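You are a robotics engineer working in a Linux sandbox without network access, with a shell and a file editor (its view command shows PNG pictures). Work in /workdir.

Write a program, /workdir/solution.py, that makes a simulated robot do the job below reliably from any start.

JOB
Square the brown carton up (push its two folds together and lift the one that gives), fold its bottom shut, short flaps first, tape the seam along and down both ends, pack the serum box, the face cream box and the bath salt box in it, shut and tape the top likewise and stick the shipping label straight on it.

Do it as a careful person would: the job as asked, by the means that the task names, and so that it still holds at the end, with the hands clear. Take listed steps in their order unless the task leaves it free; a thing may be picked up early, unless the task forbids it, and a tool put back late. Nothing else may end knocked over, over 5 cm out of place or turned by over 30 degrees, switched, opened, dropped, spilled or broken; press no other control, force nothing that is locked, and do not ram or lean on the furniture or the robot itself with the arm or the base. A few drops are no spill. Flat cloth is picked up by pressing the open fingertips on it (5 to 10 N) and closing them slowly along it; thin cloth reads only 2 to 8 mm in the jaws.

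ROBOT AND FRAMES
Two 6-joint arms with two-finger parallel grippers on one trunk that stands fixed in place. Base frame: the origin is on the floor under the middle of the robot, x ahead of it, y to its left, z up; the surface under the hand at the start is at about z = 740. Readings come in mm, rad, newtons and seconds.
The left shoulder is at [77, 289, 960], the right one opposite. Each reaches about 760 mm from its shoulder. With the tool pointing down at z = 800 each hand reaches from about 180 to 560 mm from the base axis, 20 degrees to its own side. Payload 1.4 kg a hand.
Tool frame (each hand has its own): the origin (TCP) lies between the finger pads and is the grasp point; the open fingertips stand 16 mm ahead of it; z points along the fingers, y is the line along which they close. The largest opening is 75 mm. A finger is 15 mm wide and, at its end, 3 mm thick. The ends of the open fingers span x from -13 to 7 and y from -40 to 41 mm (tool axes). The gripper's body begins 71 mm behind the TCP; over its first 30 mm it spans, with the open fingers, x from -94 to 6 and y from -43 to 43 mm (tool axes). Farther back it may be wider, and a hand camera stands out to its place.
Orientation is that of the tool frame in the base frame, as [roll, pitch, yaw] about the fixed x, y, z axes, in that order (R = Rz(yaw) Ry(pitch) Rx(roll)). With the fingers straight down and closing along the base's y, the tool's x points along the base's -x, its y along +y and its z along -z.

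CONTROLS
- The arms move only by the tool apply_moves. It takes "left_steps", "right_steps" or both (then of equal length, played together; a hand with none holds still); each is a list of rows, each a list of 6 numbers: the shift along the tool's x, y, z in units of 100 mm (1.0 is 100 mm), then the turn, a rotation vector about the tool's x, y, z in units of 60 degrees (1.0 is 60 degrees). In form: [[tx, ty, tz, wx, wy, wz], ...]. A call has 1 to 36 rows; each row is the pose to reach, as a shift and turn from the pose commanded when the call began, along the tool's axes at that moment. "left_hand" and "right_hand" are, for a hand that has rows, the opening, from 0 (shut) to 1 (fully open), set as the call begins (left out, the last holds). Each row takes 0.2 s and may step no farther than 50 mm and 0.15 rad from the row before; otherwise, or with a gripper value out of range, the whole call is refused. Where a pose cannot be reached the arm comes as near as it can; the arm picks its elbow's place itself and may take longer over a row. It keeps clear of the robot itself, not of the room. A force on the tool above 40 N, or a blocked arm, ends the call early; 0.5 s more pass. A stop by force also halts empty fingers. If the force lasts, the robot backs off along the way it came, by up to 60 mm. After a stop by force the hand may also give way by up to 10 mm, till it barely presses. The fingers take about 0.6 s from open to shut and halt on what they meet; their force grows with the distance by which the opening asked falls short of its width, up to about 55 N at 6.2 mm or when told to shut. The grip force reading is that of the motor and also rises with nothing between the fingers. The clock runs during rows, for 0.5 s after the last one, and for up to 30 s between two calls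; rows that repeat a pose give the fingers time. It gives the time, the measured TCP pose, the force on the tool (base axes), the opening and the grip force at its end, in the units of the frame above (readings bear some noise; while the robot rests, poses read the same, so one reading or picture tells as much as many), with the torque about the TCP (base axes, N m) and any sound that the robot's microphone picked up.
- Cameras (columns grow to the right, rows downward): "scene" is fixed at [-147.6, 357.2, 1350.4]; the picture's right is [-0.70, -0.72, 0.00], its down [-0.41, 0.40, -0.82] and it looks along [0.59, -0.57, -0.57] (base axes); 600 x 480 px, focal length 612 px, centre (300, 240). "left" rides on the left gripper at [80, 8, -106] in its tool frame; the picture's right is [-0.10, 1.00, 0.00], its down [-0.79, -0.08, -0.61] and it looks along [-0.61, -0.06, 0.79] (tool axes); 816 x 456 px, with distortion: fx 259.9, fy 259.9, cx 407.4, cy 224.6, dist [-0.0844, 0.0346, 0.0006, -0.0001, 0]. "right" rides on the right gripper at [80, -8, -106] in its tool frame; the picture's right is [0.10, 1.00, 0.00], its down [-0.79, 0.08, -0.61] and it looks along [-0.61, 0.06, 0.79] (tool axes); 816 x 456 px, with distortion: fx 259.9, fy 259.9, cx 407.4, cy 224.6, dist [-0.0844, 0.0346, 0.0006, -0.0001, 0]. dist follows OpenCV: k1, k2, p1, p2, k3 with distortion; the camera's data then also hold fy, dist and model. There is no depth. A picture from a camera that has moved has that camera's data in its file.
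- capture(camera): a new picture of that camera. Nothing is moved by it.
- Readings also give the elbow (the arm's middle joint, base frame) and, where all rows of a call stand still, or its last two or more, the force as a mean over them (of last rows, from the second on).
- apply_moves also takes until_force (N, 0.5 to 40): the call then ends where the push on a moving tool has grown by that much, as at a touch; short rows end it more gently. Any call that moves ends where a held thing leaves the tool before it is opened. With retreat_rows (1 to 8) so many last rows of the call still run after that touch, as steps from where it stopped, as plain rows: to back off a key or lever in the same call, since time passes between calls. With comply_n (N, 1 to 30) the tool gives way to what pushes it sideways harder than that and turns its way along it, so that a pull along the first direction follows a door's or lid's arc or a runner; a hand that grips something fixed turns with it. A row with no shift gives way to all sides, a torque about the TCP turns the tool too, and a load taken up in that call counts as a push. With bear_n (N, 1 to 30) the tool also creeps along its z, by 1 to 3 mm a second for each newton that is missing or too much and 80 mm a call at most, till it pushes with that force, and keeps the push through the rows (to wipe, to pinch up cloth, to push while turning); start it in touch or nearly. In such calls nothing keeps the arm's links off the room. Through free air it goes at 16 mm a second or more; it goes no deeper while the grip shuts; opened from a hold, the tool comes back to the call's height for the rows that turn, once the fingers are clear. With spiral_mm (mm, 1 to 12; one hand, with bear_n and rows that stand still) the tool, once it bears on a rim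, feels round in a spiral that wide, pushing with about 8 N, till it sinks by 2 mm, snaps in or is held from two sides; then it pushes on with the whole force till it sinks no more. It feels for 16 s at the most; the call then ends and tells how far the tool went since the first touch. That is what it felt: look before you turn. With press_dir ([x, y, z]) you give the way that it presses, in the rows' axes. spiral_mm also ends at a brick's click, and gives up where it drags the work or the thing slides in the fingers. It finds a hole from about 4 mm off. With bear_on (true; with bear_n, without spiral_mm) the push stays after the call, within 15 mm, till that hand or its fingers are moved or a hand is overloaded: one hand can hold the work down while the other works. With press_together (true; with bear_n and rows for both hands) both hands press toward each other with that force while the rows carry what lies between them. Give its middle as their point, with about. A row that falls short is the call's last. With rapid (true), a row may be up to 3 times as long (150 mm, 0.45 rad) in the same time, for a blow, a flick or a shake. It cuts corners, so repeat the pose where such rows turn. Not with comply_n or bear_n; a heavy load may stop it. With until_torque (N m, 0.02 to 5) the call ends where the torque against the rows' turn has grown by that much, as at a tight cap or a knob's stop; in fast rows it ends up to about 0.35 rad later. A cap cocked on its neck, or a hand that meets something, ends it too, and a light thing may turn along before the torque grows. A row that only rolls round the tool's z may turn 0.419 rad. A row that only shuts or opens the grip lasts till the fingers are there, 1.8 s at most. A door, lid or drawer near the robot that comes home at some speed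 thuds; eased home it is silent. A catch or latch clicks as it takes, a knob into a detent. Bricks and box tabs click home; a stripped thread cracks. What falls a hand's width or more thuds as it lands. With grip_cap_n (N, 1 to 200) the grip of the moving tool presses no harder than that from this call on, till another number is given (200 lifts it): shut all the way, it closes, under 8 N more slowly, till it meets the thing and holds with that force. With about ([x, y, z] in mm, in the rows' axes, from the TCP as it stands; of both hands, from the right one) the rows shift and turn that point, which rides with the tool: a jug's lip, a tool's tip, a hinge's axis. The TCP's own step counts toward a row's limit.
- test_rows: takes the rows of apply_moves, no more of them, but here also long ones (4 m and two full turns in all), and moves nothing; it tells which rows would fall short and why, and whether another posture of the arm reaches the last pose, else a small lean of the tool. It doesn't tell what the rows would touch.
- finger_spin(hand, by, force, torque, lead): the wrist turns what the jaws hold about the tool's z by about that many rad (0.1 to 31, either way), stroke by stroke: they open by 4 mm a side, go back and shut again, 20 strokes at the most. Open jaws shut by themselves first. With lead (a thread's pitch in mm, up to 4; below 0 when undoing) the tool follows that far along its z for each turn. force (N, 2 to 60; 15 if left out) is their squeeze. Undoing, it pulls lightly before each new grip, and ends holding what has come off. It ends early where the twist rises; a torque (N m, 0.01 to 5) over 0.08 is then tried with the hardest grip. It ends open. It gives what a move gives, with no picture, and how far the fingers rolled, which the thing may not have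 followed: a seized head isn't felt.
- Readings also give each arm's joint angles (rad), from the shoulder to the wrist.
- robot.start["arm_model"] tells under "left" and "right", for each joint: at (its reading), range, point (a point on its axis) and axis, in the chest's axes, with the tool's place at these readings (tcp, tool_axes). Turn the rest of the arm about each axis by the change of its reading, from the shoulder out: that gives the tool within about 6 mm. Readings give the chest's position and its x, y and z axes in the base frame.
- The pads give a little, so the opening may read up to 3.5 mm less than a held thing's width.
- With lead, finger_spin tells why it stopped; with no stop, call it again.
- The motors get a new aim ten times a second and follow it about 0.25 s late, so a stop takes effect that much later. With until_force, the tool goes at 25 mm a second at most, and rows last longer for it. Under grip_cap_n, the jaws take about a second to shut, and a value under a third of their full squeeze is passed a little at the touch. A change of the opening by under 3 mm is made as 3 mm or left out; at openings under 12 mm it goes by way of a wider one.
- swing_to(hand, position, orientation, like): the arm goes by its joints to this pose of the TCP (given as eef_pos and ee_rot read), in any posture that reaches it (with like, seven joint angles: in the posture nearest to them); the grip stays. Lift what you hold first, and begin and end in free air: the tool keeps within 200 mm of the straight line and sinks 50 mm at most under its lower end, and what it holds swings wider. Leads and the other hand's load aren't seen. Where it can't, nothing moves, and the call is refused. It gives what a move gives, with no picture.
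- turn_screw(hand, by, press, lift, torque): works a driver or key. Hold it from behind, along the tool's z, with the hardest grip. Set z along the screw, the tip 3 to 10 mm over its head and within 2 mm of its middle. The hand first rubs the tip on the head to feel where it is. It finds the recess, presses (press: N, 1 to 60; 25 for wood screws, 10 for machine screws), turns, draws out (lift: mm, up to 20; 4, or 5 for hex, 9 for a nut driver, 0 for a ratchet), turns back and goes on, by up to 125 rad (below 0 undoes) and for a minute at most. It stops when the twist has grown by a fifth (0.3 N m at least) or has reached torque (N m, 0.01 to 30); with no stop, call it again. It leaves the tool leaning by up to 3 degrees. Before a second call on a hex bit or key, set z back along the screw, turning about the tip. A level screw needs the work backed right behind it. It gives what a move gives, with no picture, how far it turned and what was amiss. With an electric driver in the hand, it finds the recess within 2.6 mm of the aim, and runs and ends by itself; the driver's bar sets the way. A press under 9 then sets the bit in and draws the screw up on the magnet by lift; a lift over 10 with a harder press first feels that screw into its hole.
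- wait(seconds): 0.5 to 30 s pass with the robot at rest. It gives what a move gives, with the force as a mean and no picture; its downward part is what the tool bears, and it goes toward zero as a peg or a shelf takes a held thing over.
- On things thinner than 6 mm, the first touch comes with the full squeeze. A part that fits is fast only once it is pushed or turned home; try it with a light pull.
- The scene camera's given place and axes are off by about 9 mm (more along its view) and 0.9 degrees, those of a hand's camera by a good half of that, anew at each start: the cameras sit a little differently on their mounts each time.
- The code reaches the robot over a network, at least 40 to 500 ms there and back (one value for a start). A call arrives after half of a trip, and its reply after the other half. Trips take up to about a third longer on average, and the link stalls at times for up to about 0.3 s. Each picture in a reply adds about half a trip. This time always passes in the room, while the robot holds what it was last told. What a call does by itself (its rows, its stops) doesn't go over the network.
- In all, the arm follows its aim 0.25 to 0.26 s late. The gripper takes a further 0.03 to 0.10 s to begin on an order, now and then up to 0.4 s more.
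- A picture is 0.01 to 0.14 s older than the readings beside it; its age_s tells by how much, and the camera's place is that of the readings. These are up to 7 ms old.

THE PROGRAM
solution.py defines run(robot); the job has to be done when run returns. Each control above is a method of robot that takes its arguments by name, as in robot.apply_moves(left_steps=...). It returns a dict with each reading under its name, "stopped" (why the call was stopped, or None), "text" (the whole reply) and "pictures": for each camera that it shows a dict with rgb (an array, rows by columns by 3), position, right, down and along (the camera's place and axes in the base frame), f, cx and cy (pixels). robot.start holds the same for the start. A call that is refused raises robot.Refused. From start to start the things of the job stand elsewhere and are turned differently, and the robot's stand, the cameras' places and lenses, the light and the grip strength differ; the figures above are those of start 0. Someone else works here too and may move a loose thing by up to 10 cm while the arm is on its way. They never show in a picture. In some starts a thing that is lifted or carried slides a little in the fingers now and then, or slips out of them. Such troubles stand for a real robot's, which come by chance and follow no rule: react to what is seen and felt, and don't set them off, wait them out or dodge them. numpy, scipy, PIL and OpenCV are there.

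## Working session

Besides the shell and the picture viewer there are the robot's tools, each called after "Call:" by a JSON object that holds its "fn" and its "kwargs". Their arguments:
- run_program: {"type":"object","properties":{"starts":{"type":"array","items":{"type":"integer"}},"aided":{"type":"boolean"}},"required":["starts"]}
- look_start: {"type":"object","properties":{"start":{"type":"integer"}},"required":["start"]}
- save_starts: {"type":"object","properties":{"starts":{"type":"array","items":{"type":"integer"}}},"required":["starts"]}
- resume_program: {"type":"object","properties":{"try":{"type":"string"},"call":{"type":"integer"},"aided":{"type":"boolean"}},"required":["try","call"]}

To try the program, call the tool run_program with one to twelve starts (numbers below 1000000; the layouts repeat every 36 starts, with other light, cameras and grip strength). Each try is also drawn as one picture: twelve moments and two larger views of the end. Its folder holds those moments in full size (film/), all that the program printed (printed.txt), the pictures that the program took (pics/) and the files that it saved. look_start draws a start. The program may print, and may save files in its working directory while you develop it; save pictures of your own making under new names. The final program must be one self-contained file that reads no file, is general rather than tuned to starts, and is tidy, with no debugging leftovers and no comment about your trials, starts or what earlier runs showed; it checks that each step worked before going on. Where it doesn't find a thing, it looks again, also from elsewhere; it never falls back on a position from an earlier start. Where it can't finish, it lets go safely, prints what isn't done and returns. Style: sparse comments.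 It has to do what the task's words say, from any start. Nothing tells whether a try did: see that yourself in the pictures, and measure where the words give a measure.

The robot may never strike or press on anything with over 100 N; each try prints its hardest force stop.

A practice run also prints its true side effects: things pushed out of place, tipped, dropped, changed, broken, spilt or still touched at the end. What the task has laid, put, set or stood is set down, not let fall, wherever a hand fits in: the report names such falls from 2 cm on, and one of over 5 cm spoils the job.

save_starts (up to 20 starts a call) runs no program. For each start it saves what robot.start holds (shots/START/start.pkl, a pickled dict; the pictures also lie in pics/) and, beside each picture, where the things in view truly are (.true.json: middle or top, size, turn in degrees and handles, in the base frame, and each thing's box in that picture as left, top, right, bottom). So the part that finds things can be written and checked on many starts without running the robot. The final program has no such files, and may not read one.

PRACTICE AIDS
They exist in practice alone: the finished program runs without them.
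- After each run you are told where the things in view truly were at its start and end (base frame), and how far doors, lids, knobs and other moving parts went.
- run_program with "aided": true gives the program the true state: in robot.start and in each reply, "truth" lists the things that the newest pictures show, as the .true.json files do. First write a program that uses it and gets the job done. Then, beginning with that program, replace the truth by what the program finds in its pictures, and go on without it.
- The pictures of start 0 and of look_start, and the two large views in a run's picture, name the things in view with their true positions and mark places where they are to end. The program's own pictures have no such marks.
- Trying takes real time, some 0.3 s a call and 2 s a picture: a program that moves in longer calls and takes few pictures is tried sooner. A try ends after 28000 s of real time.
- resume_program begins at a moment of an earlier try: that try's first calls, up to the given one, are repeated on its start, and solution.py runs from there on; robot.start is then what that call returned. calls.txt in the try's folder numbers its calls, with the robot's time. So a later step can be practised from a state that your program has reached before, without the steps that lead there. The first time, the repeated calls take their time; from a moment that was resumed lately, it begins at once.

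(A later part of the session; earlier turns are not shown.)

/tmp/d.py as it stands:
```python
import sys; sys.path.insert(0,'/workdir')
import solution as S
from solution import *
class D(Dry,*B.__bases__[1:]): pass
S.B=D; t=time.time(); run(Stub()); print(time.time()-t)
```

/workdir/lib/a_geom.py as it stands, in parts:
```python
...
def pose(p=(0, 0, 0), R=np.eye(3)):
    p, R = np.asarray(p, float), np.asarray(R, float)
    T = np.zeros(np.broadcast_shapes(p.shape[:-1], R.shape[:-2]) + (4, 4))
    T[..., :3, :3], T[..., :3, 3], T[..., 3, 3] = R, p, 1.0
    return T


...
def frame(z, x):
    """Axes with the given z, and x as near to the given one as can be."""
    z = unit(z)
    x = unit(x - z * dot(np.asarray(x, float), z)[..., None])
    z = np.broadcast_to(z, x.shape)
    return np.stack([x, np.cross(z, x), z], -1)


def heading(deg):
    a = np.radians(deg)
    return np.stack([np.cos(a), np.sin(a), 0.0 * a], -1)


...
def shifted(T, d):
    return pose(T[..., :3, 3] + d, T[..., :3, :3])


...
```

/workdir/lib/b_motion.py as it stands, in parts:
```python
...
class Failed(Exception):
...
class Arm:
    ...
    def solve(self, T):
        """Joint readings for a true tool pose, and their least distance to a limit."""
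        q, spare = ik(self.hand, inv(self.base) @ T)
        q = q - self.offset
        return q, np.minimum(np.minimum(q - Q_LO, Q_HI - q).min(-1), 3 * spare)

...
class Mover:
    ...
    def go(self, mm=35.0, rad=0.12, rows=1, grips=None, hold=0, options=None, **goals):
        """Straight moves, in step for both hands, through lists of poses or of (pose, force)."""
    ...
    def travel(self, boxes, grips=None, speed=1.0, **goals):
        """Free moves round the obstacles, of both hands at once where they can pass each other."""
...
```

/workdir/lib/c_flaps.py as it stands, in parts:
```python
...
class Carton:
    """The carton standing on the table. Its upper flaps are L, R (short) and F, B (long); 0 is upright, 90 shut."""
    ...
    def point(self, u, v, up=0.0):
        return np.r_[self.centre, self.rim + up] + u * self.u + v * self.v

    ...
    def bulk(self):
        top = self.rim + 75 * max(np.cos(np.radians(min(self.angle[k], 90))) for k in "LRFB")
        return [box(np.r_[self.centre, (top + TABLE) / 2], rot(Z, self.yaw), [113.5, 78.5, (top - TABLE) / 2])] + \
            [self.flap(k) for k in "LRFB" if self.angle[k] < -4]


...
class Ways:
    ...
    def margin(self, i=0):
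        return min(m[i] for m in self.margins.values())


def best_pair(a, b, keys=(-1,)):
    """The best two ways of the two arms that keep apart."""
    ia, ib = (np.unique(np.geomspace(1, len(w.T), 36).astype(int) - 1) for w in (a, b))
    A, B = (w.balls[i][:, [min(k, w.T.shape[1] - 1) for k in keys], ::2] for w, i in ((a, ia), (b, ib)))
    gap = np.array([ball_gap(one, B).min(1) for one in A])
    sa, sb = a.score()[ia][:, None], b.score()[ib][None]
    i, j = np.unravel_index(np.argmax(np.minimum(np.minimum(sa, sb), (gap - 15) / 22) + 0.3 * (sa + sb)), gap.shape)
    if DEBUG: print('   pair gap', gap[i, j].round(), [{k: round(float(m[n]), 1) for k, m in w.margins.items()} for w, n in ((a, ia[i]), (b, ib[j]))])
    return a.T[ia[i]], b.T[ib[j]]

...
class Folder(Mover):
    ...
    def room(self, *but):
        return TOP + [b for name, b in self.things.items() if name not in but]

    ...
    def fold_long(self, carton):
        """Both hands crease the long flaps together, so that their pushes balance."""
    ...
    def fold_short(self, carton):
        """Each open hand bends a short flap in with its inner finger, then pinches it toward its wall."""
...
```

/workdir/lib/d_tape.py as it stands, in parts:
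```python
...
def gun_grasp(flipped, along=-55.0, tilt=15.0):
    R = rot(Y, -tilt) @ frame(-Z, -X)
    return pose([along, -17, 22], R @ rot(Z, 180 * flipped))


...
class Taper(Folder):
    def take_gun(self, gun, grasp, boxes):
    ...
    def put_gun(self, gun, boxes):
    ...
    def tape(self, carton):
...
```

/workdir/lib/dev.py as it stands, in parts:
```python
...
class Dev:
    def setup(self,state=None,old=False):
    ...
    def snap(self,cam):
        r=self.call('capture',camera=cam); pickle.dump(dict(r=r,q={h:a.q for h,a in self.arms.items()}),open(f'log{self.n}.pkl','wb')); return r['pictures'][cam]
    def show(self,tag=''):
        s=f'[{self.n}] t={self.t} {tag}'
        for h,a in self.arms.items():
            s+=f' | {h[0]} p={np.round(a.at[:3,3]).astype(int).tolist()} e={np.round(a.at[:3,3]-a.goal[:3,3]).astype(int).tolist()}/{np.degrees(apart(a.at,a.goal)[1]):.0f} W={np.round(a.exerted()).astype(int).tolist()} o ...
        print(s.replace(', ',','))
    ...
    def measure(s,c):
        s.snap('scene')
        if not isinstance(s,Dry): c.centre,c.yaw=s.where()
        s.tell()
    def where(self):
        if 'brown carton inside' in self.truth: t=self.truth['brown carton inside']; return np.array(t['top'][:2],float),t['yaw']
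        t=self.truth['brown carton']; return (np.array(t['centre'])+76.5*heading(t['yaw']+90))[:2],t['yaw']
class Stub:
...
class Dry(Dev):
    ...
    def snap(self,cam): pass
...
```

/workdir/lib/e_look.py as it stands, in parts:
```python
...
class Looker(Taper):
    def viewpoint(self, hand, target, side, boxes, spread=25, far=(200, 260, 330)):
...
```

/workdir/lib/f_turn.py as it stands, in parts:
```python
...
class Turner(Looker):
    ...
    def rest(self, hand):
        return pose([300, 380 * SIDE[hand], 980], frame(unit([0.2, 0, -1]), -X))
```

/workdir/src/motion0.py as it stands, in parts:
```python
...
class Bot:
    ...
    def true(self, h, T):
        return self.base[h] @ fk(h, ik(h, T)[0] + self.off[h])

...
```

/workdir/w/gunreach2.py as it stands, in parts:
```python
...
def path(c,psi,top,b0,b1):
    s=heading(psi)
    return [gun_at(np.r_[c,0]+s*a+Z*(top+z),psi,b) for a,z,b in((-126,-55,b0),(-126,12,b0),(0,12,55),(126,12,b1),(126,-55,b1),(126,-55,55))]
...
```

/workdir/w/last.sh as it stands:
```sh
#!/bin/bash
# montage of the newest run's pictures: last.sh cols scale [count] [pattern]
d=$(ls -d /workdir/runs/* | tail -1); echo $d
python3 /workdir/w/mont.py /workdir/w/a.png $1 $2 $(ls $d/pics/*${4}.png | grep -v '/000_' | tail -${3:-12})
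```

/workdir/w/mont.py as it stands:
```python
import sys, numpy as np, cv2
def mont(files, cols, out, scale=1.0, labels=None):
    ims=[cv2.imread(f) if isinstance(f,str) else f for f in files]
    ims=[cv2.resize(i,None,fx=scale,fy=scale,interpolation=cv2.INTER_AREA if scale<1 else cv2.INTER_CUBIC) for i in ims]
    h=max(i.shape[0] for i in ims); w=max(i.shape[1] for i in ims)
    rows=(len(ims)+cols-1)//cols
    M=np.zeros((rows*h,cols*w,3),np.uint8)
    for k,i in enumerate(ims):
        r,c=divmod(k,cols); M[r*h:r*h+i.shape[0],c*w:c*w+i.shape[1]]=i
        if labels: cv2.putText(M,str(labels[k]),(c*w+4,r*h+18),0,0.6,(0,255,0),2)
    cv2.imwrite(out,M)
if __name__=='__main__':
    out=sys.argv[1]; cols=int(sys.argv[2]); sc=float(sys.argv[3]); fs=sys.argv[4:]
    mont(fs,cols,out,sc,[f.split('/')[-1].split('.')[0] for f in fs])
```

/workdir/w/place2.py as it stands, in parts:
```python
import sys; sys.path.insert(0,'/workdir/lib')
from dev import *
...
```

```bash
cd /workdir; python - <<'E'
s=open('lib/dev.py').read()
s=s.replace("t=self.truth['brown carton']; return (np.array(t['centre'])+76.5*heading(t['yaw']+90))[:2],t['yaw']","t=self.truth['brown carton']; k=1 if t['centre'][2]>830 else -1; return (np.array(t['centre'])+k*76.7*heading(t['yaw']+90)-3*k*heading(t['yaw']))[:2],t['yaw']")
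open('lib/dev.py','w').write(s)
s=open('lib/c_flaps.py').read()
s=s.replace("    return a.T[ia[i]], b.T[ib[j]]","    if min(a.margin(ia[i]), b.margin(ib[j]), gap[i, j]) < 0:\n        raise Failed(\"the hands cannot get at the flaps\")\n    return a.T[ia[i]], b.T[ib[j]]")
open('lib/c_flaps.py','w').write(s)
E
cut -c1-200 runs/070_start19/printed.txt | head -12; grep -n "" runs/070_start19/calls.txt | sed -n '271,276p'
cat > solution.py <<'E'
import sys; sys.path.insert(0,'/workdir/lib')
from dev import *
from g_pack import *
class B(Dev,Packer): pass
def run(robot):
    b=B(robot).setup('070_start19/state273'); b.edge=195
    c=Carton((440,-186),-54,843); c.angle.update(F=-9,B=-10); b.measure(c)
    b.fold_short(c); b.measure(c)
    b.fold_long(c); b.measure(c)
    b.travel(b.room()+c.bulk(),left=b.rest('left'))
    b.take_gun(pose([403,-560,740],rot(Z,45)),gun_grasp(1),c.bulk())
    b.tape(c); b.measure(c)
    b.put_gun(pose([403,-560,740],rot(Z,45)),b.room()+c.bulk()); b.measure(c)
E
```

```text
   shift right {'reach': 1.8, 'trunk': 6.8, 'flaps': 3.1, 'room': 5.2}
[218] t=438.8 shifted | l p=[299,380,978] e=[-1,0,-2]/0 W=[0,0,2] o=0.0 | r p=[377,-230,886] e=[-2,-3,-2]/1 W=[0,0,1] o=2.8
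     carton [499, -137, 792] yaw -52 tilt 90 btf=-0 bw=92 fbf=90 ftf=1 lbf=90 ltf=2 lw=88 rbf=90 rtf=-0 rw=88 
   pair gap 63.0 [{'reach': 3.5, 'trunk': 8.0, 'slope': 1.7, 'carton': 1.8, 'room': 3.7}, {'reach': 2.3, 'trunk': 6.2, 'slope': 2.0, 'carton': 3.6, 'room': 5.9}]
[223] t=449.5 spread | l p=[515,-116,910] e=[-3,-8,8]/2 W=[4,3,-1] o=0.0 | r p=[354,-245,908] e=[2,6,2]/1 W=[-4,-4,0] o=0.0
     carton [500, -142, 792] yaw -54 tilt 90 btf=-9 bw=92 fbf=90 ftf=-10 lbf=90 ltf=2 lw=88 rbf=90 rtf=-0 rw=88 
   pack bath salt box 0.6994436276159604 {'reach': 2.2, 'trunk': 8.0, 'carton': 1.0}
[230] t=465.0 grip | l p=[301,384,980] e=[1,4,0]/0 W=[0,0,0] o=0.0 | r p=[363,68,766] e=[-4,0,-3]/0 W=[0,0,1] o=49.3
[231] t=466.4 lifted | l p=[301,384,980] e=[1,4,0]/0 W=[0,0,0] o=0.0 | r p=[366,69,814] e=[-1,1,-5]/1 W=[0,0,1] o=49.3
[234] t=475.2 down | l p=[299,384,979] e=[-1,4,-1]/0 W=[0,0,1] o=0.0 | r p=[460,-176,780] e=[-8,-2,-4]/2 W=[1,1,-2] o=49.3
[('serum box', [-411.0, 75.0, -84.0], 96.0, 0), ('face cream box', [-372.0, 201.0, -83.0], -85.0, 0), ('bath salt box', [1.0, 36.0, -80.0], -55.0, 0)]
     carton [500, -142, 792] yaw -54 tilt 90 bbf=90 btf=-9 bw=92 fbf=90 ftf=-10 ltf=2 lw=88 rbf=90 rtf=-0 rw=88 
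271:271 555.8 s apply_moves
272:272 558.4 s apply_moves
273:273 558.7 s capture
274:274 559.3 s capture
275:275 562.3 s apply_moves
276:276 566.4 s apply_moves
```

Call:
{"fn": "resume_program", "kwargs": {"try": "070_start19", "call": 273, "aided": true}}

```text
start 19: the program ran to its end; ended at 668 s after 50 calls; force stops 0; side effects: none; picture: runs/071_start19/film.png
truly, at the start (base frame, mm): brown carton middle [385.0, -148.0, 742.0], turned -75.0 degrees; serum box middle [257.0, 189.0, 759.0], turned 96.0 degrees; brown carton inside top [342.0, -159.0, 818.0], turned -75.0 degrees; face cream box middle [382.0, 232.0, 760.0], turned -85.0 degrees; bath salt box middle [360.0, 64.0, 756.0], turned 33.0 degrees; shipping label middle [539.0, 130.0, 815.0], turned -88.0 degrees; brown carton left bottom flap middle [294.0, -136.0, 748.0], turned to 0.0 degrees (shut 90.0, open 0.0); brown carton front bottom flap middle [299.0, -171.0, 742.0], turned to 0.0 degrees (shut 90.0, open 0.0); brown carton left wall middle [375.0, -114.0, 748.0], turned to 2.0 degrees (shut 90.0, open 0.0); brown carton left top flap middle [457.0, -91.0, 748.0], turned to 0.0 degrees (shut 90.0, open 0.0); brown carton back bottom flap middle [339.0, -316.0, 751.0], turned to 0.0 degrees (shut 90.0, open 0.0); brown carton front top flap middle [470.0, -124.0, 742.0], turned to 0.0 degrees (shut 90.0, open 0.0); brown carton back wall middle [424.0, -292.0, 751.0], turned to 178.0 degrees (shut 90.0, open 0.0); brown carton right bottom flap middle [352.0, -348.0, 744.0], turned to -0.0 degrees (shut 90.0, open 0.0); brown carton back top flap middle [510.0, -269.0, 751.0], turned to 0.0 degrees (shut 90.0, open 0.0); red tape gun middle [435.0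, -466.0, 769.0], turned 4.0 degrees
truly, at the end (base frame, mm): brown carton middle [518.0, -157.0, 792.0], turned -57.0 degrees; serum box middle [447.0, -199.0, 804.0], turned 34.0 degrees; face cream box middle [438.0, -210.0, 764.0], turned 122.0 degrees; bath salt box middle [485.0, -178.0, 763.0], turned -58.0 degrees; shipping label middle [539.0, 130.0, 815.0], turned -88.0 degrees; brown carton left top flap middle [417.0, -138.0, 838.0], turned to 91.0 degrees (shut 90.0, open 0.0); brown carton front top flap middle [486.0, -178.0, 843.0], turned to 90.3 degrees (shut 90.0, open 0.0); red tape gun middle [403.0, -564.0, 769.0], turned 44.0 degrees; brown carton left wall middle [395.0, -107.0, 792.0], turned to 87.4 degrees (shut 90.0, open 0.0); brown carton back top flap middle [424.0, -225.0, 843.0], turned to 90.3 degrees (shut 90.0, open 0.0); brown carton right top flap middle [494.0, -264.0, 839.0], turned to 90.3 degrees (shut 90.0, open 0.0); brown carton back wall middle [392.0, -245.0, 792.0], turned to 92.6 degrees (shut 90.0, open 0.0); brown carton right bottom flap middle [494.0, -264.0, 745.0], turned to 89.7 degrees (shut 90.0, open 0.0); brown carton right wall middle [515.0, -296.0, 792.0], turned to 87.4 degrees (shut 90.0, open 0.0); label feeder middle [565.0, 131.0, 777.0], turned -88.0 degrees; carton leaflet middle [768.0, -244.0, 873.0], turned -82.0 degrees
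truly, parts that move: brown carton left bottom flap turns from 90 (shut) to 0 (open) degrees: 0 at the start, 0 to 89.9 on the way, 89.7 at the end; brown carton front bottom flap turns from 90 (shut) to 0 (open) degrees: 0 at the start, 0 to 90.2 on the way, 90 at the end; brown carton left wall turns from 90 (shut) to 0 (open) degrees: 2 at the start, 2 to 87.5 on the way, 87.4 at the end; brown carton left top flap turns from 90 (shut) to 0 (open) degrees: 0 at the start, 0 to 161.1 on the way, 91 at the end; brown carton back bottom flap turns from 90 (shut) to 0 (open) degrees: 0 at the start, 0 to 90.2 on the way, 90 at the end; brown carton front top flap turns from 90 (shut) to 0 (open) degrees: 0 at the start, -25.3 to 90.4 on the way, 90.3 at the end; brown carton back wall turns from 90 (shut) to 0 (open) degrees: 178 at the start, 92.5 to 178 on the way, 92.6 at the end; brown carton right bottom flap turns from 90 (shut) to 0 (open) degrees: -0 at the start, -0 to 90 on the way, 89.7 at the end
4] o=0.0 | r p=[398,-203,899] e=[-3,-1,-2]/1 W=[4,3,-4] o=0.0
[287] t=583.7 68 {'B': (87,4.4),'F': (68,6.8)} | l p=[426,-145,869] e=[-18,-4,-14]/3 W=[-3,1,-4] o=0.0 | r p=[409,-196,881] e=[-5,1,-2]/1 W=[4,2,-5] o=0.0
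[288] t=585.0 88 {'B': (93,4.3),'F': (90,6.8)} | l p=[425,-145,857] e=[-9,-2,-5]/2 W=[1,1,-4] o=0.0 | r p=[414,-193,862] e=[-9,3,-2]/2 W=[2,0,-6] o=0.0
     carton [503, -140, 792] yaw -54 tilt 90 bbf=90 btf=43 bw=92 fbf=90 ftf=45 lbf=90 ltf=91 lw=88 rbf=90 rtf=90 rw=88 
   hold [-1. 30.  0.  0.] {'reach': 2.8, 'trunk': 6.5, 'gun': 1.6, 'room': 4.2}
     roller u,v,up 165 3 -51 beta 84
   # 300 None ['heard: rip, snap, rip']
[300] t=617.6 up | l p=[392,-125,857] e=[-7,2,-6]/1 W=[0,0,-13] o=26.6 | r p=[530,-292,1045] e=[-1,6,10]/2 W=[-2,3,-1] o=21.7
     roller u,v,up 120 7 4 beta 85
   # 301 None ['heard: rip, rip']
[301] t=621.3 over | l p=[392,-125,857] e=[-6,1,-5]/1 W=[0,0,-13] o=26.6 | r p=[491,-244,1054] e=[1,-3,-1]/1 W=[0,0,-8] o=21.7
     roller u,v,up 47 -1 13 beta 88
   beside {'reach': 3.1, 'trunk': 8.0, 'gun': 0.9, 'slope': 2.1, 'room': 3.7} [[0.53, -82.62], [-0.52, 65.96], [-0.67, 16.45]]
[304] t=627.7 beside | l p=[446,-80,854] e=[-1,2,-5]/1 W=[0,0,-11] o=0.0 | r p=[491,-243,1053] e=[0,-2,-1]/0 W=[-1,0,-8] o=21.7
     carton [503, -140, 792] yaw -54 tilt 90 bbf=90 btf=90 bw=93 fbf=90 ftf=90 lbf=90 ltf=91 lw=87 rbf=90 rtf=90 gun [496, -263, 1000] yaw -54 tilt 90 
   # 306 None ['heard: rip, rip, rip, rip']
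[306] t=636.2 along | l p=[446,-81,854] e=[-2,1,-6]/1 W=[0,1,-11] o=0.0 | r p=[295,30,1014] e=[-3,6,3]/2 W=[1,0,0] o=21.7
     roller u,v,up -144 5 11 beta 44
[307] t=637.7 off | l p=[446,-81,854] e=[-2,1,-6]/1 W=[0,1,-11] o=0.0 | r p=[294,27,991] e=[-2,1,3]/1 W=[1,0,-1] o=21.7
     roller u,v,up -136 1 -7 beta 41
   # 308 None ['heard: rip, rip, snap, rip']
[308] t=640.5 down | l p=[445,-81,854] e=[-2,1,-6]/1 W=[0,1,-11] o=0.0 | r p=[301,17,928] e=[0,-3,2]/1 W=[3,-3,-1] o=21.7
     roller u,v,up -121 -3 -67 beta 40
     roller u,v,up -121 2 -63 beta 48
     roller u,v,up -124 12 -58 beta 54
     roller u,v,up -126 18 -52 beta 59
     roller u,v,up -128 21 -48 beta 62
   # 313 None ['heard: snap']
     roller u,v,up -128 20 -44 beta 65
     carton [503, -140, 792] yaw -54 tilt 90 bbf=90 btf=90 bw=93 fbf=90 ftf=90 lbf=90 ltf=91 lw=87 rbf=90 rtf=90 gun [322, -16, 935] yaw -53 tilt 90 
     carton [518, -157, 792] yaw -57 tilt 90 bbf=90 btf=90 bw=93 fbf=90 ftf=90 lbf=90 ltf=91 lw=87 rbf=90 rtf=90 gun [403, -564, 769] yaw 44 tilt 0
```

```bash
cd /workdir; head -14 runs/071_start19/printed.txt | cut -c1-200; tail -12 runs/071_start19/calls.txt; ls runs/071_start19/film
```

```text
     carton [502, -141, 792] yaw -54 tilt 90 bbf=90 btf=-9 bw=92 fbf=90 ftf=-10 lbf=90 ltf=2 lw=88 rbf=90 rtf=-0 rw=88 
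   pair gap 124.0 [{'reach': 1.9, 'trunk': 3.8, 'flaps': 1.8, 'room': 1.9}, {'reach': 2.0, 'trunk': 8.0, 'flaps': 1.8, 'room': 1.8}]
[276] t=566.9 in | l p=[351,-125,816] e=[3,-5,2]/2 W=[-1,1,-1] o=74.9 | r p=[472,-301,819] e=[-5,-2,5]/1 W=[1,0,-4] o=74.9
[277] t=569.5 pinched | l p=[350,-122,815] e=[2,-2,1]/1 W=[-1,0,-2] o=17.1 | r p=[476,-301,816] e=[-2,-1,2]/1 W=[1,0,-3] o=17.1
     carton [503, -140, 792] yaw -54 tilt 90 bbf=90 btf=-9 bw=92 fbf=90 ftf=-10 lbf=90 ltf=161 lw=88 rbf=90 rtf=160 rw=88 
     carton [503, -140, 792] yaw -54 tilt 90 bbf=90 btf=-9 bw=92 fbf=90 ftf=-10 lbf=90 ltf=91 lw=88 rbf=90 rtf=90 rw=88 
   pair gap 38.0 [{'reach': 3.2, 'trunk': 6.5, 'slope': 1.3, 'carton': 1.9, 'room': 3.0}, {'reach': 2.7, 'trunk': 3.2, 'slope': 1.7, 'carton': 3.4, 'room': 4.3}]
[283] t=578.9 13 {'B': (17,4.1),'F': (15,5.2)} | l p=[482,-115,907] e=[-3,1,-6]/0 W=[-4,-1,0] o=0.0 | r p=[375,-223,919] e=[3,0,3]/1 W=[4,3,-1] o=0.0
[284] t=580.1 31 {'B': (23,6.3),'F': (29,6.8)} | l p=[478,-118,906] e=[8,9,-3]/2 W=[-4,-4,-2] o=0.0 | r p=[386,-212,910] e=[-2,-1,0]/1 W=[5,4,-3] o=0.0
[285] t=581.2 39 {'B': (31,8.0),'F': (39,6.3)} | l p=[474,-124,901] e=[11,8,-4]/2 W=[-6,-4,-3] o=0.0 | r p=[393,-207,904] e=[-1,0,-2]/1 W=[4,3,-3] o=0.0
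[286] t=582.5 47 {'B': (50,7.6),'F': (46,6.4)} | l p=[456,-135,896] e=[-2,0,-4]/1 W=[-6,-2,-4] o=0.0 | r p=[398,-203,899] e=[-3,-1,-2]/1 W=[4,3,-4] o=0.0
[287] t=583.7 68 {'B': (87,4.4),'F': (68,6.8)} | l p=[426,-145,869] e=[-18,-4,-14]/3 W=[-3,1,-4] o=0.0 | r p=[409,-196,881] e=[-5,1,-2]/1 W=[4,2,-5] o=0.0
[288] t=585.0 88 {'B': (93,4.3),'F': (90,6.8)} | l p=[425,-145,857] e=[-9,-2,-5]/2 W=[1,1,-4] o=0.0 | r p=[414,-193,862] e=[-9,3,-2]/2 W=[2,0,-6] o=0.0
     carton [503, -140, 792] yaw -54 tilt 90 bbf=90 btf=43 bw=92 fbf=90 ftf=45 lbf=90 ltf=91 lw=88 rbf=90 rtf=90 rw=88 
312 644.9 s apply_moves
313 645.9 s apply_moves
314 648.0 s apply_moves
315 649.6 s apply_moves
316 650.0 s capture
317 659.7 s apply_moves
318 661.1 s apply_moves
319 663.4 s apply_moves
320 664.6 s apply_moves
321 666.3 s apply_moves
322 667.7 s apply_moves
323 668.1 s capture
00_428s.png
01_451s.png
02_501s.png
03_528s.png
04_558s.png
05_559s.png
06_573s.png
07_587s.png
08_621s.png
09_628s.png
10_668s.png
11_668s.png
```

View /workdir/runs/071_start19/film.png

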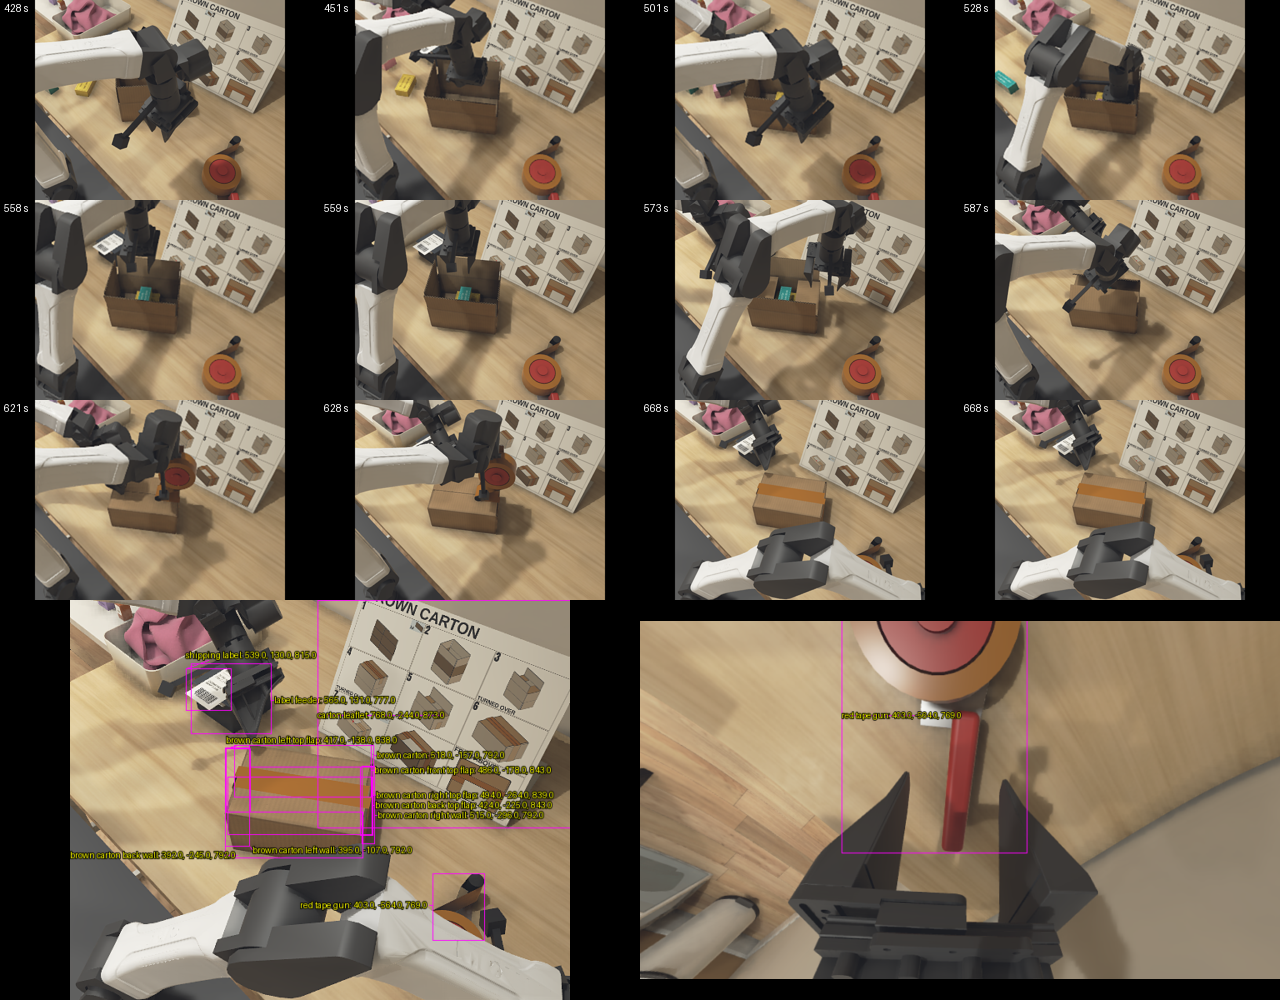

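```bash
cd /workdir; cat > solution.py <<'E'
import sys; sys.path.insert(0,'/workdir/lib')
from dev import *
from g_pack import *
class B(Dev,Packer): pass
def run(robot):
    b=B(robot).setup('071_start19/state323'); b.edge=195
    c=Carton((455,-201),-57,843); c.angle.update(F=90,B=90,L=90,R=90)
    boxes=b.room()+c.bulk()
    b.travel(boxes,dict(left=75),left=b.viewpoint('left',np.array([515,130,815.]),[-1,0.2,0.5],boxes,far=(150,190)),right=b.rest('right')); b.snap('left')
    print([t for k,t in b.truth.items() if 'label' in k])
    b.travel(boxes,left=b.viewpoint('left',np.array([515,130,815.]),[-0.3,1,0.35],boxes,far=(150,190))); b.snap('left')
    b.travel(boxes,left=b.viewpoint('left',c.point(-113,0,-40),-c.u+0.5*Z,boxes,far=(160,200))); b.snap('left')
    b.travel(boxes,dict(right=75),left=b.rest('left'),right=b.viewpoint('right',c.point(113,0,-40),c.u-0.5*c.v+0.7*Z,boxes,far=(160,200))); b.snap('right')
E
python /tmp/d.py | cut -c1-200
```

```text
   view {'reach': 4.8, 'trunk': 7.9, 'other': 11.5, 'room': 1.9}
[{'name': 'shipping label', 'centre': [539.0, 130.0, 815.0], 'size': [76.0, 114.0, 0.0], 'yaw': -88.0, 'tilt': 0, 'foot_top_z': [814.0, 816.0]}]
   view {'reach': 3.4, 'trunk': 8.0, 'other': 9.0, 'room': 1.8}
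   view {'reach': 4.1, 'trunk': 5.0, 'other': 4.1, 'room': 1.3}
   view {'reach': 1.1, 'trunk': 8.0, 'other': 3.5, 'room': 1.0}
0.07066869735717773
```

Call:
{"fn": "resume_program", "kwargs": {"try": "071_start19", "call": 323, "aided": true}}

```text
start 19: the program ran to its end; ended at 683 s after 8 calls; force stops 0; side effects: none; picture: runs/072_start19/film.png
truly, at the start (base frame, mm): brown carton middle [385.0, -148.0, 742.0], turned -75.0 degrees; serum box middle [257.0, 189.0, 759.0], turned 96.0 degrees; brown carton inside top [342.0, -159.0, 818.0], turned -75.0 degrees; face cream box middle [382.0, 232.0, 760.0], turned -85.0 degrees; bath salt box middle [360.0, 64.0, 756.0], turned 33.0 degrees; shipping label middle [539.0, 130.0, 815.0], turned -88.0 degrees; brown carton left bottom flap middle [294.0, -136.0, 748.0], turned to 0.0 degrees (shut 90.0, open 0.0); brown carton front bottom flap middle [299.0, -171.0, 742.0], turned to 0.0 degrees (shut 90.0, open 0.0); brown carton left wall middle [375.0, -114.0, 748.0], turned to 2.0 degrees (shut 90.0, open 0.0); brown carton left top flap middle [457.0, -91.0, 748.0], turned to 0.0 degrees (shut 90.0, open 0.0); brown carton back bottom flap middle [339.0, -316.0, 751.0], turned to 0.0 degrees (shut 90.0, open 0.0); brown carton front top flap middle [470.0, -124.0, 742.0], turned to 0.0 degrees (shut 90.0, open 0.0); brown carton back wall middle [424.0, -292.0, 751.0], turned to 178.0 degrees (shut 90.0, open 0.0); brown carton right bottom flap middle [352.0, -348.0, 744.0], turned to -0.0 degrees (shut 90.0, open 0.0); brown carton back top flap middle [510.0, -269.0, 751.0], turned to 0.0 degrees (shut 90.0, open 0.0); red tape gun middle [435.0, -466.0, 769.0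], turned 4.0 degrees
truly, at the end (base frame, mm): brown carton middle [518.0, -157.0, 792.0], turned -57.0 degrees; shipping label middle [539.0, 130.0, 815.0], turned -88.0 degrees; brown carton right top flap middle [494.0, -264.0, 839.0], turned to 90.3 degrees (shut 90.0, open 0.0); brown carton right wall middle [515.0, -296.0, 792.0], turned to 87.4 degrees (shut 90.0, open 0.0); brown carton back top flap middle [424.0, -225.0, 843.0], turned to 90.3 degrees (shut 90.0, open 0.0); brown carton front top flap middle [486.0, -178.0, 843.0], turned to 90.3 degrees (shut 90.0, open 0.0); brown carton back wall middle [392.0, -245.0, 792.0], turned to 92.6 degrees (shut 90.0, open 0.0); brown carton back bottom flap middle [424.0, -225.0, 742.0], turned to 90.0 degrees (shut 90.0, open 0.0); brown carton front bottom flap middle [486.0, -178.0, 742.0], turned to 90.0 degrees (shut 90.0, open 0.0); brown carton left top flap middle [417.0, -138.0, 838.0], turned to 91.0 degrees (shut 90.0, open 0.0); brown carton left bottom flap middle [417.0, -138.0, 745.0], turned to 89.7 degrees (shut 90.0, open 0.0); carton leaflet middle [768.0, -244.0, 873.0], turned -82.0 degrees; brown carton left wall middle [395.0, -107.0, 792.0], turned to 87.4 degrees (shut 90.0, open 0.0); red tape gun middle [403.0, -564.0, 769.0], turned 44.0 degrees; pink pyjama shorts middle [621.0, 384.0, 781.0], its own corners (two of the hem, then the upper outer ends) [[577.0, 399.0, 745.0], [585.0, 288.0, 746.0], [698.0, 284.0, 745.0], [720.0, 413.0, 747.0]], the middle of its top edge [649.0, 318.0, 745.0], 17% lying open; washing basket middle [625.0, 364.0, 780.0], turned -90.0 degrees
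truly, parts that move: brown carton left bottom flap turns from 90 (shut) to 0 (open) degrees: 0 at the start, 0 to 89.9 on the way, 89.7 at the end; brown carton front bottom flap turns from 90 (shut) to 0 (open) degrees: 0 at the start, 0 to 90.2 on the way, 90 at the end; brown carton left wall turns from 90 (shut) to 0 (open) degrees: 2 at the start, 2 to 87.5 on the way, 87.4 at the end; brown carton left top flap turns from 90 (shut) to 0 (open) degrees: 0 at the start, 0 to 161.1 on the way, 91 at the end; brown carton back bottom flap turns from 90 (shut) to 0 (open) degrees: 0 at the start, 0 to 90.2 on the way, 90 at the end; brown carton front top flap turns from 90 (shut) to 0 (open) degrees: 0 at the start, -9.6 to 90.4 on the way, 90.3 at the end; brown carton back wall turns from 90 (shut) to 0 (open) degrees: 178 at the start, 92.5 to 178 on the way, 92.6 at the end; brown carton right bottom flap turns from 90 (shut) to 0 (open) degrees: -0 at the start, -0 to 89.9 on the way, 89.7 at the end
   view {'reach': 4.8, 'trunk': 7.9, 'other': 11.5, 'room': 1.9}
[{'name': 'shipping label', 'centre': [539.0, 130.0, 815.0], 'size': [76.0, 114.0, 0.0], 'yaw': -88.0, 'tilt': 0, 'foot_top_z': [814.0, 816.0]}, {'name': 'label feeder', 'centre': [565.0, 131.0, 777.0], 'size': [120.0, 118.0, 75.0], 'yaw': -88.0, 'tilt': 0, 'foot_top_z': [740.0, 815.0]}]
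   view {'reach': 3.4, 'trunk': 8.0, 'other': 9.0, 'room': 1.8}
   view {'reach': 4.1, 'trunk': 5.0, 'other': 4.1, 'room': 1.3}
   view {'reach': 1.1, 'trunk': 8.0, 'other': 3.5, 'room': 1.0}
```

```bash
cd /workdir; bash w/last.sh 2 0.95 4
```

```text
/workdir/runs/072_start19
```

View /workdir/w/a.png

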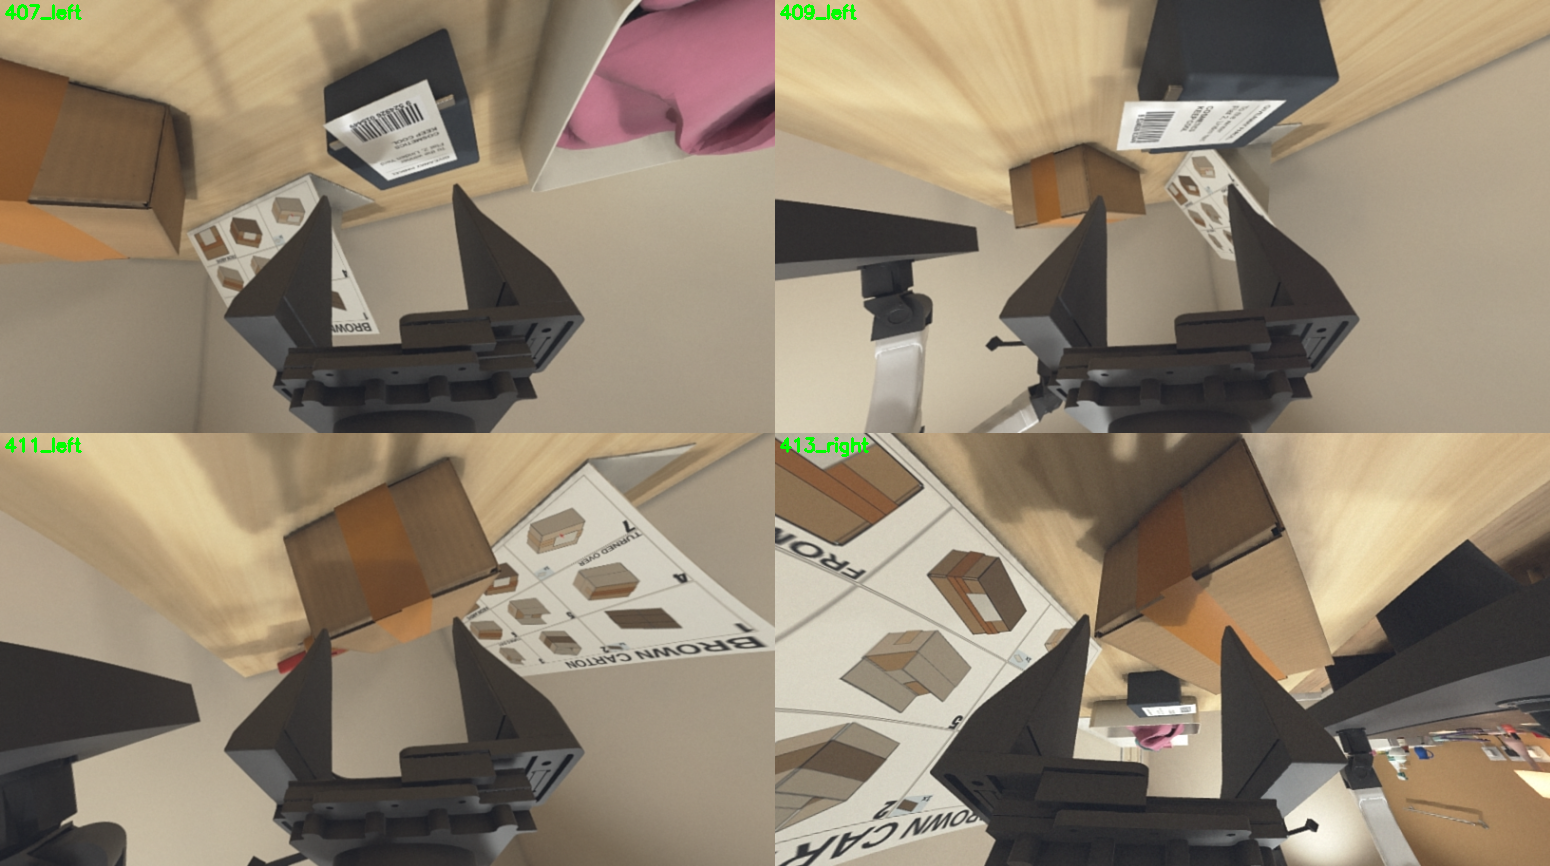

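```bash
cd /workdir; python - <<'E'
import cv2,numpy as np
d='runs/072_start19/pics/'
def c(f,x0,y0,x1,y1,k): 
    im=cv2.imread(d+f)[y0:y1,x0:x1][::-1,::-1]; return cv2.resize(im,(640,int(640*(y1-y0)/(x1-x0))),interpolation=cv2.INTER_CUBIC)
A=[c('411_left.png',280,10,540,250,0),c('413_right.png',330,0,620,268,0)]
B=[c('407_left.png',320,20,540,223,0),c('409_left.png',350,0,610,240,0)]
h=min(a.shape[0] for a in A+B)
cv2.imwrite('w/a.png',np.vstack([np.hstack([a[:h] for a in A]),np.hstack([a[:h] for a in B])]))
E
```

```text
(no output)
```

View /workdir/w/a.png

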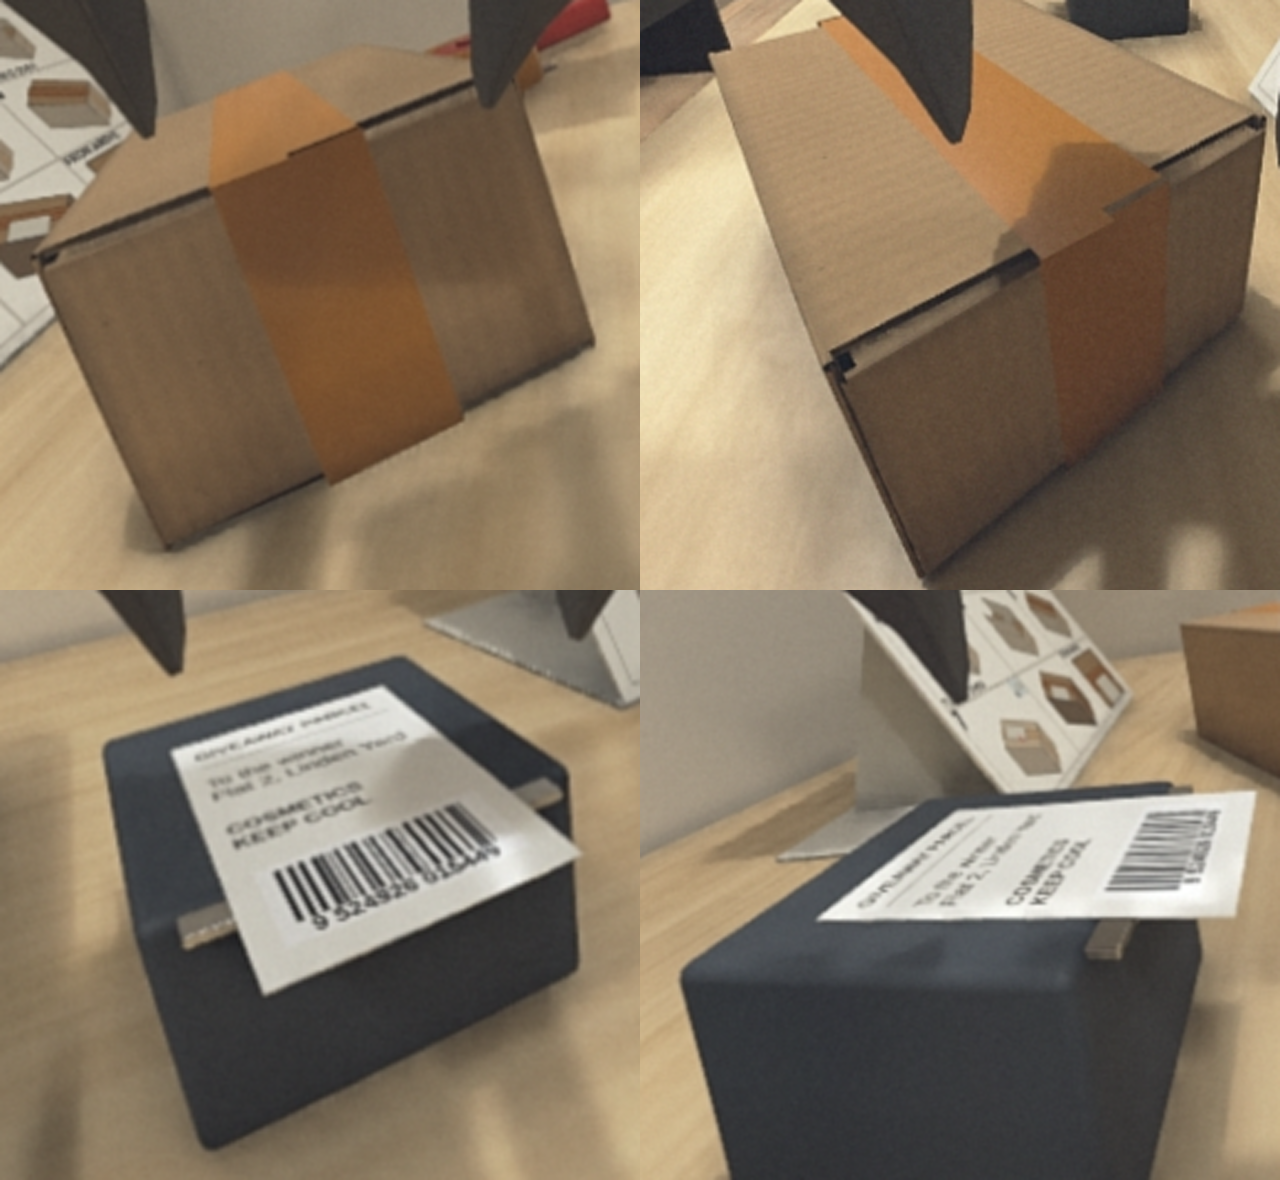

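```bash
cd /workdir; python - <<'E'
import cv2,numpy as np,json,glob
# rectify the sheet from a few scene pictures
ims=[]
for s in (3,7,12):
    im=cv2.imread(f'shots/{s}/pics/000_scene.png'); T=[t for t in json.load(open(f'shots/{s}/pics/000_scene.true.json'))['things'] if 'leaflet' in t['name']]
    print(T[0] if T else None)
im=cv2.imread('runs/072_start19/pics/413_right.png')[::-1,::-1]
a=cv2.resize(im[220:456,540:816],None,fx=3,fy=3,interpolation=cv2.INTER_CUBIC)
im=cv2.imread('runs/071_start19/film/10_668s.png'); print(im.shape)
b=cv2.resize(im[60:290,330:600],(828,708),interpolation=cv2.INTER_CUBIC)
cv2.imwrite('w/a.png',np.hstack([a,b]))
E
```

```text
None
None
None
(400, 640, 3)
```

View /workdir/w/a.png

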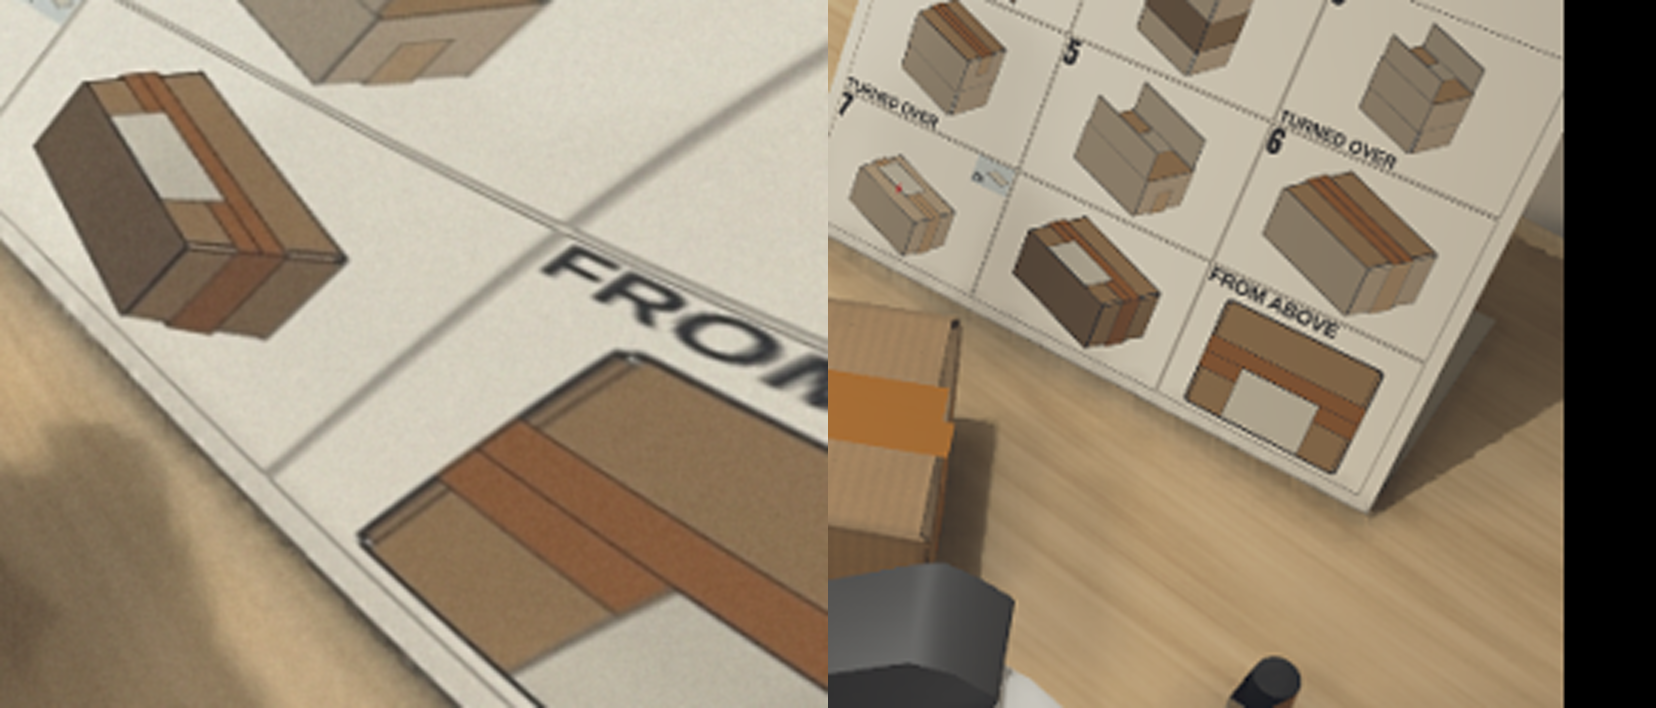

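```bash
cd /workdir; cat > solution.py <<'E'
import sys; sys.path.insert(0,'/workdir/lib')
from dev import *
from g_pack import *
class B(Dev,Packer): pass
def run(robot):
    b=B(robot).setup('072_start19/state331'); b.edge=195
    c=Carton((455,-201),-57,843); c.angle.update(F=90,B=90,L=90,R=90)
    boxes=b.room()+c.bulk()
    a=heading(2); edge=np.array([539,130,815.])-57*a
    P=[pose(edge-2*a,frame(a,s*np.cross(Z,a))) for s in (1,-1)]
    print([b.left.solve(np.array([T,shifted(T,-100*a)]))[1] for T in P], [b.left.solve(pose(c.point(-59,37,20),frame(rot(c.v,25)@c.u,s*c.v)))[1] for s in (1,-1)])
    T=P[0]
    b.travel(boxes,dict(left=26),left=shifted(T,-60*a),right=b.viewpoint('right',edge+20*a,[-0.25,-1,0.4],boxes,far=(170,210))); b.snap('left')
    b.go(mm=12,hold=1,left=T); b.show('at'); b.snap('right')
    b.go(grips=dict(left=0),hold=3,options=dict(grip_cap_n=200)); b.show('pinched'); b.snap('right')
    lab=lambda: print([(t['centre'],t['size'],t['yaw'],t['tilt'],t['foot_top_z']) for k,t in b.truth.items() if 'shipping' in k])
    lab()
    b.go(mm=6,left=shifted(T,20*Z-10*a)); b.show('up'); b.snap('right'); lab()
    b.go(mm=8,left=shifted(T,50*Z-40*a)); b.show('up'); b.snap('right'); lab()
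    b.go(mm=10,left=shifted(T,70*Z-100*a)); b.show('up'); b.snap('right'); lab(); b.snap('left')
E
python /tmp/d.py | cut -c1-200 | head -3
```

```text
[array([-0.24821512, -0.51847771]), array([-0.47009919, -0.876873  ])] [np.float64(0.4852586659680549), np.float64(0.5773066528029651)]
   view {'reach': 3.9, 'trunk': 8.0, 'other': 4.5, 'room': 1.4}
[333] t=6.6 at | l p=[480,128,815] e=[0,0,0]/0 W=[7,1,-13] o=74.9 | r p=[494,70,890] e=[0,0,0]/0 W=[0,0,0] o=74.9
```

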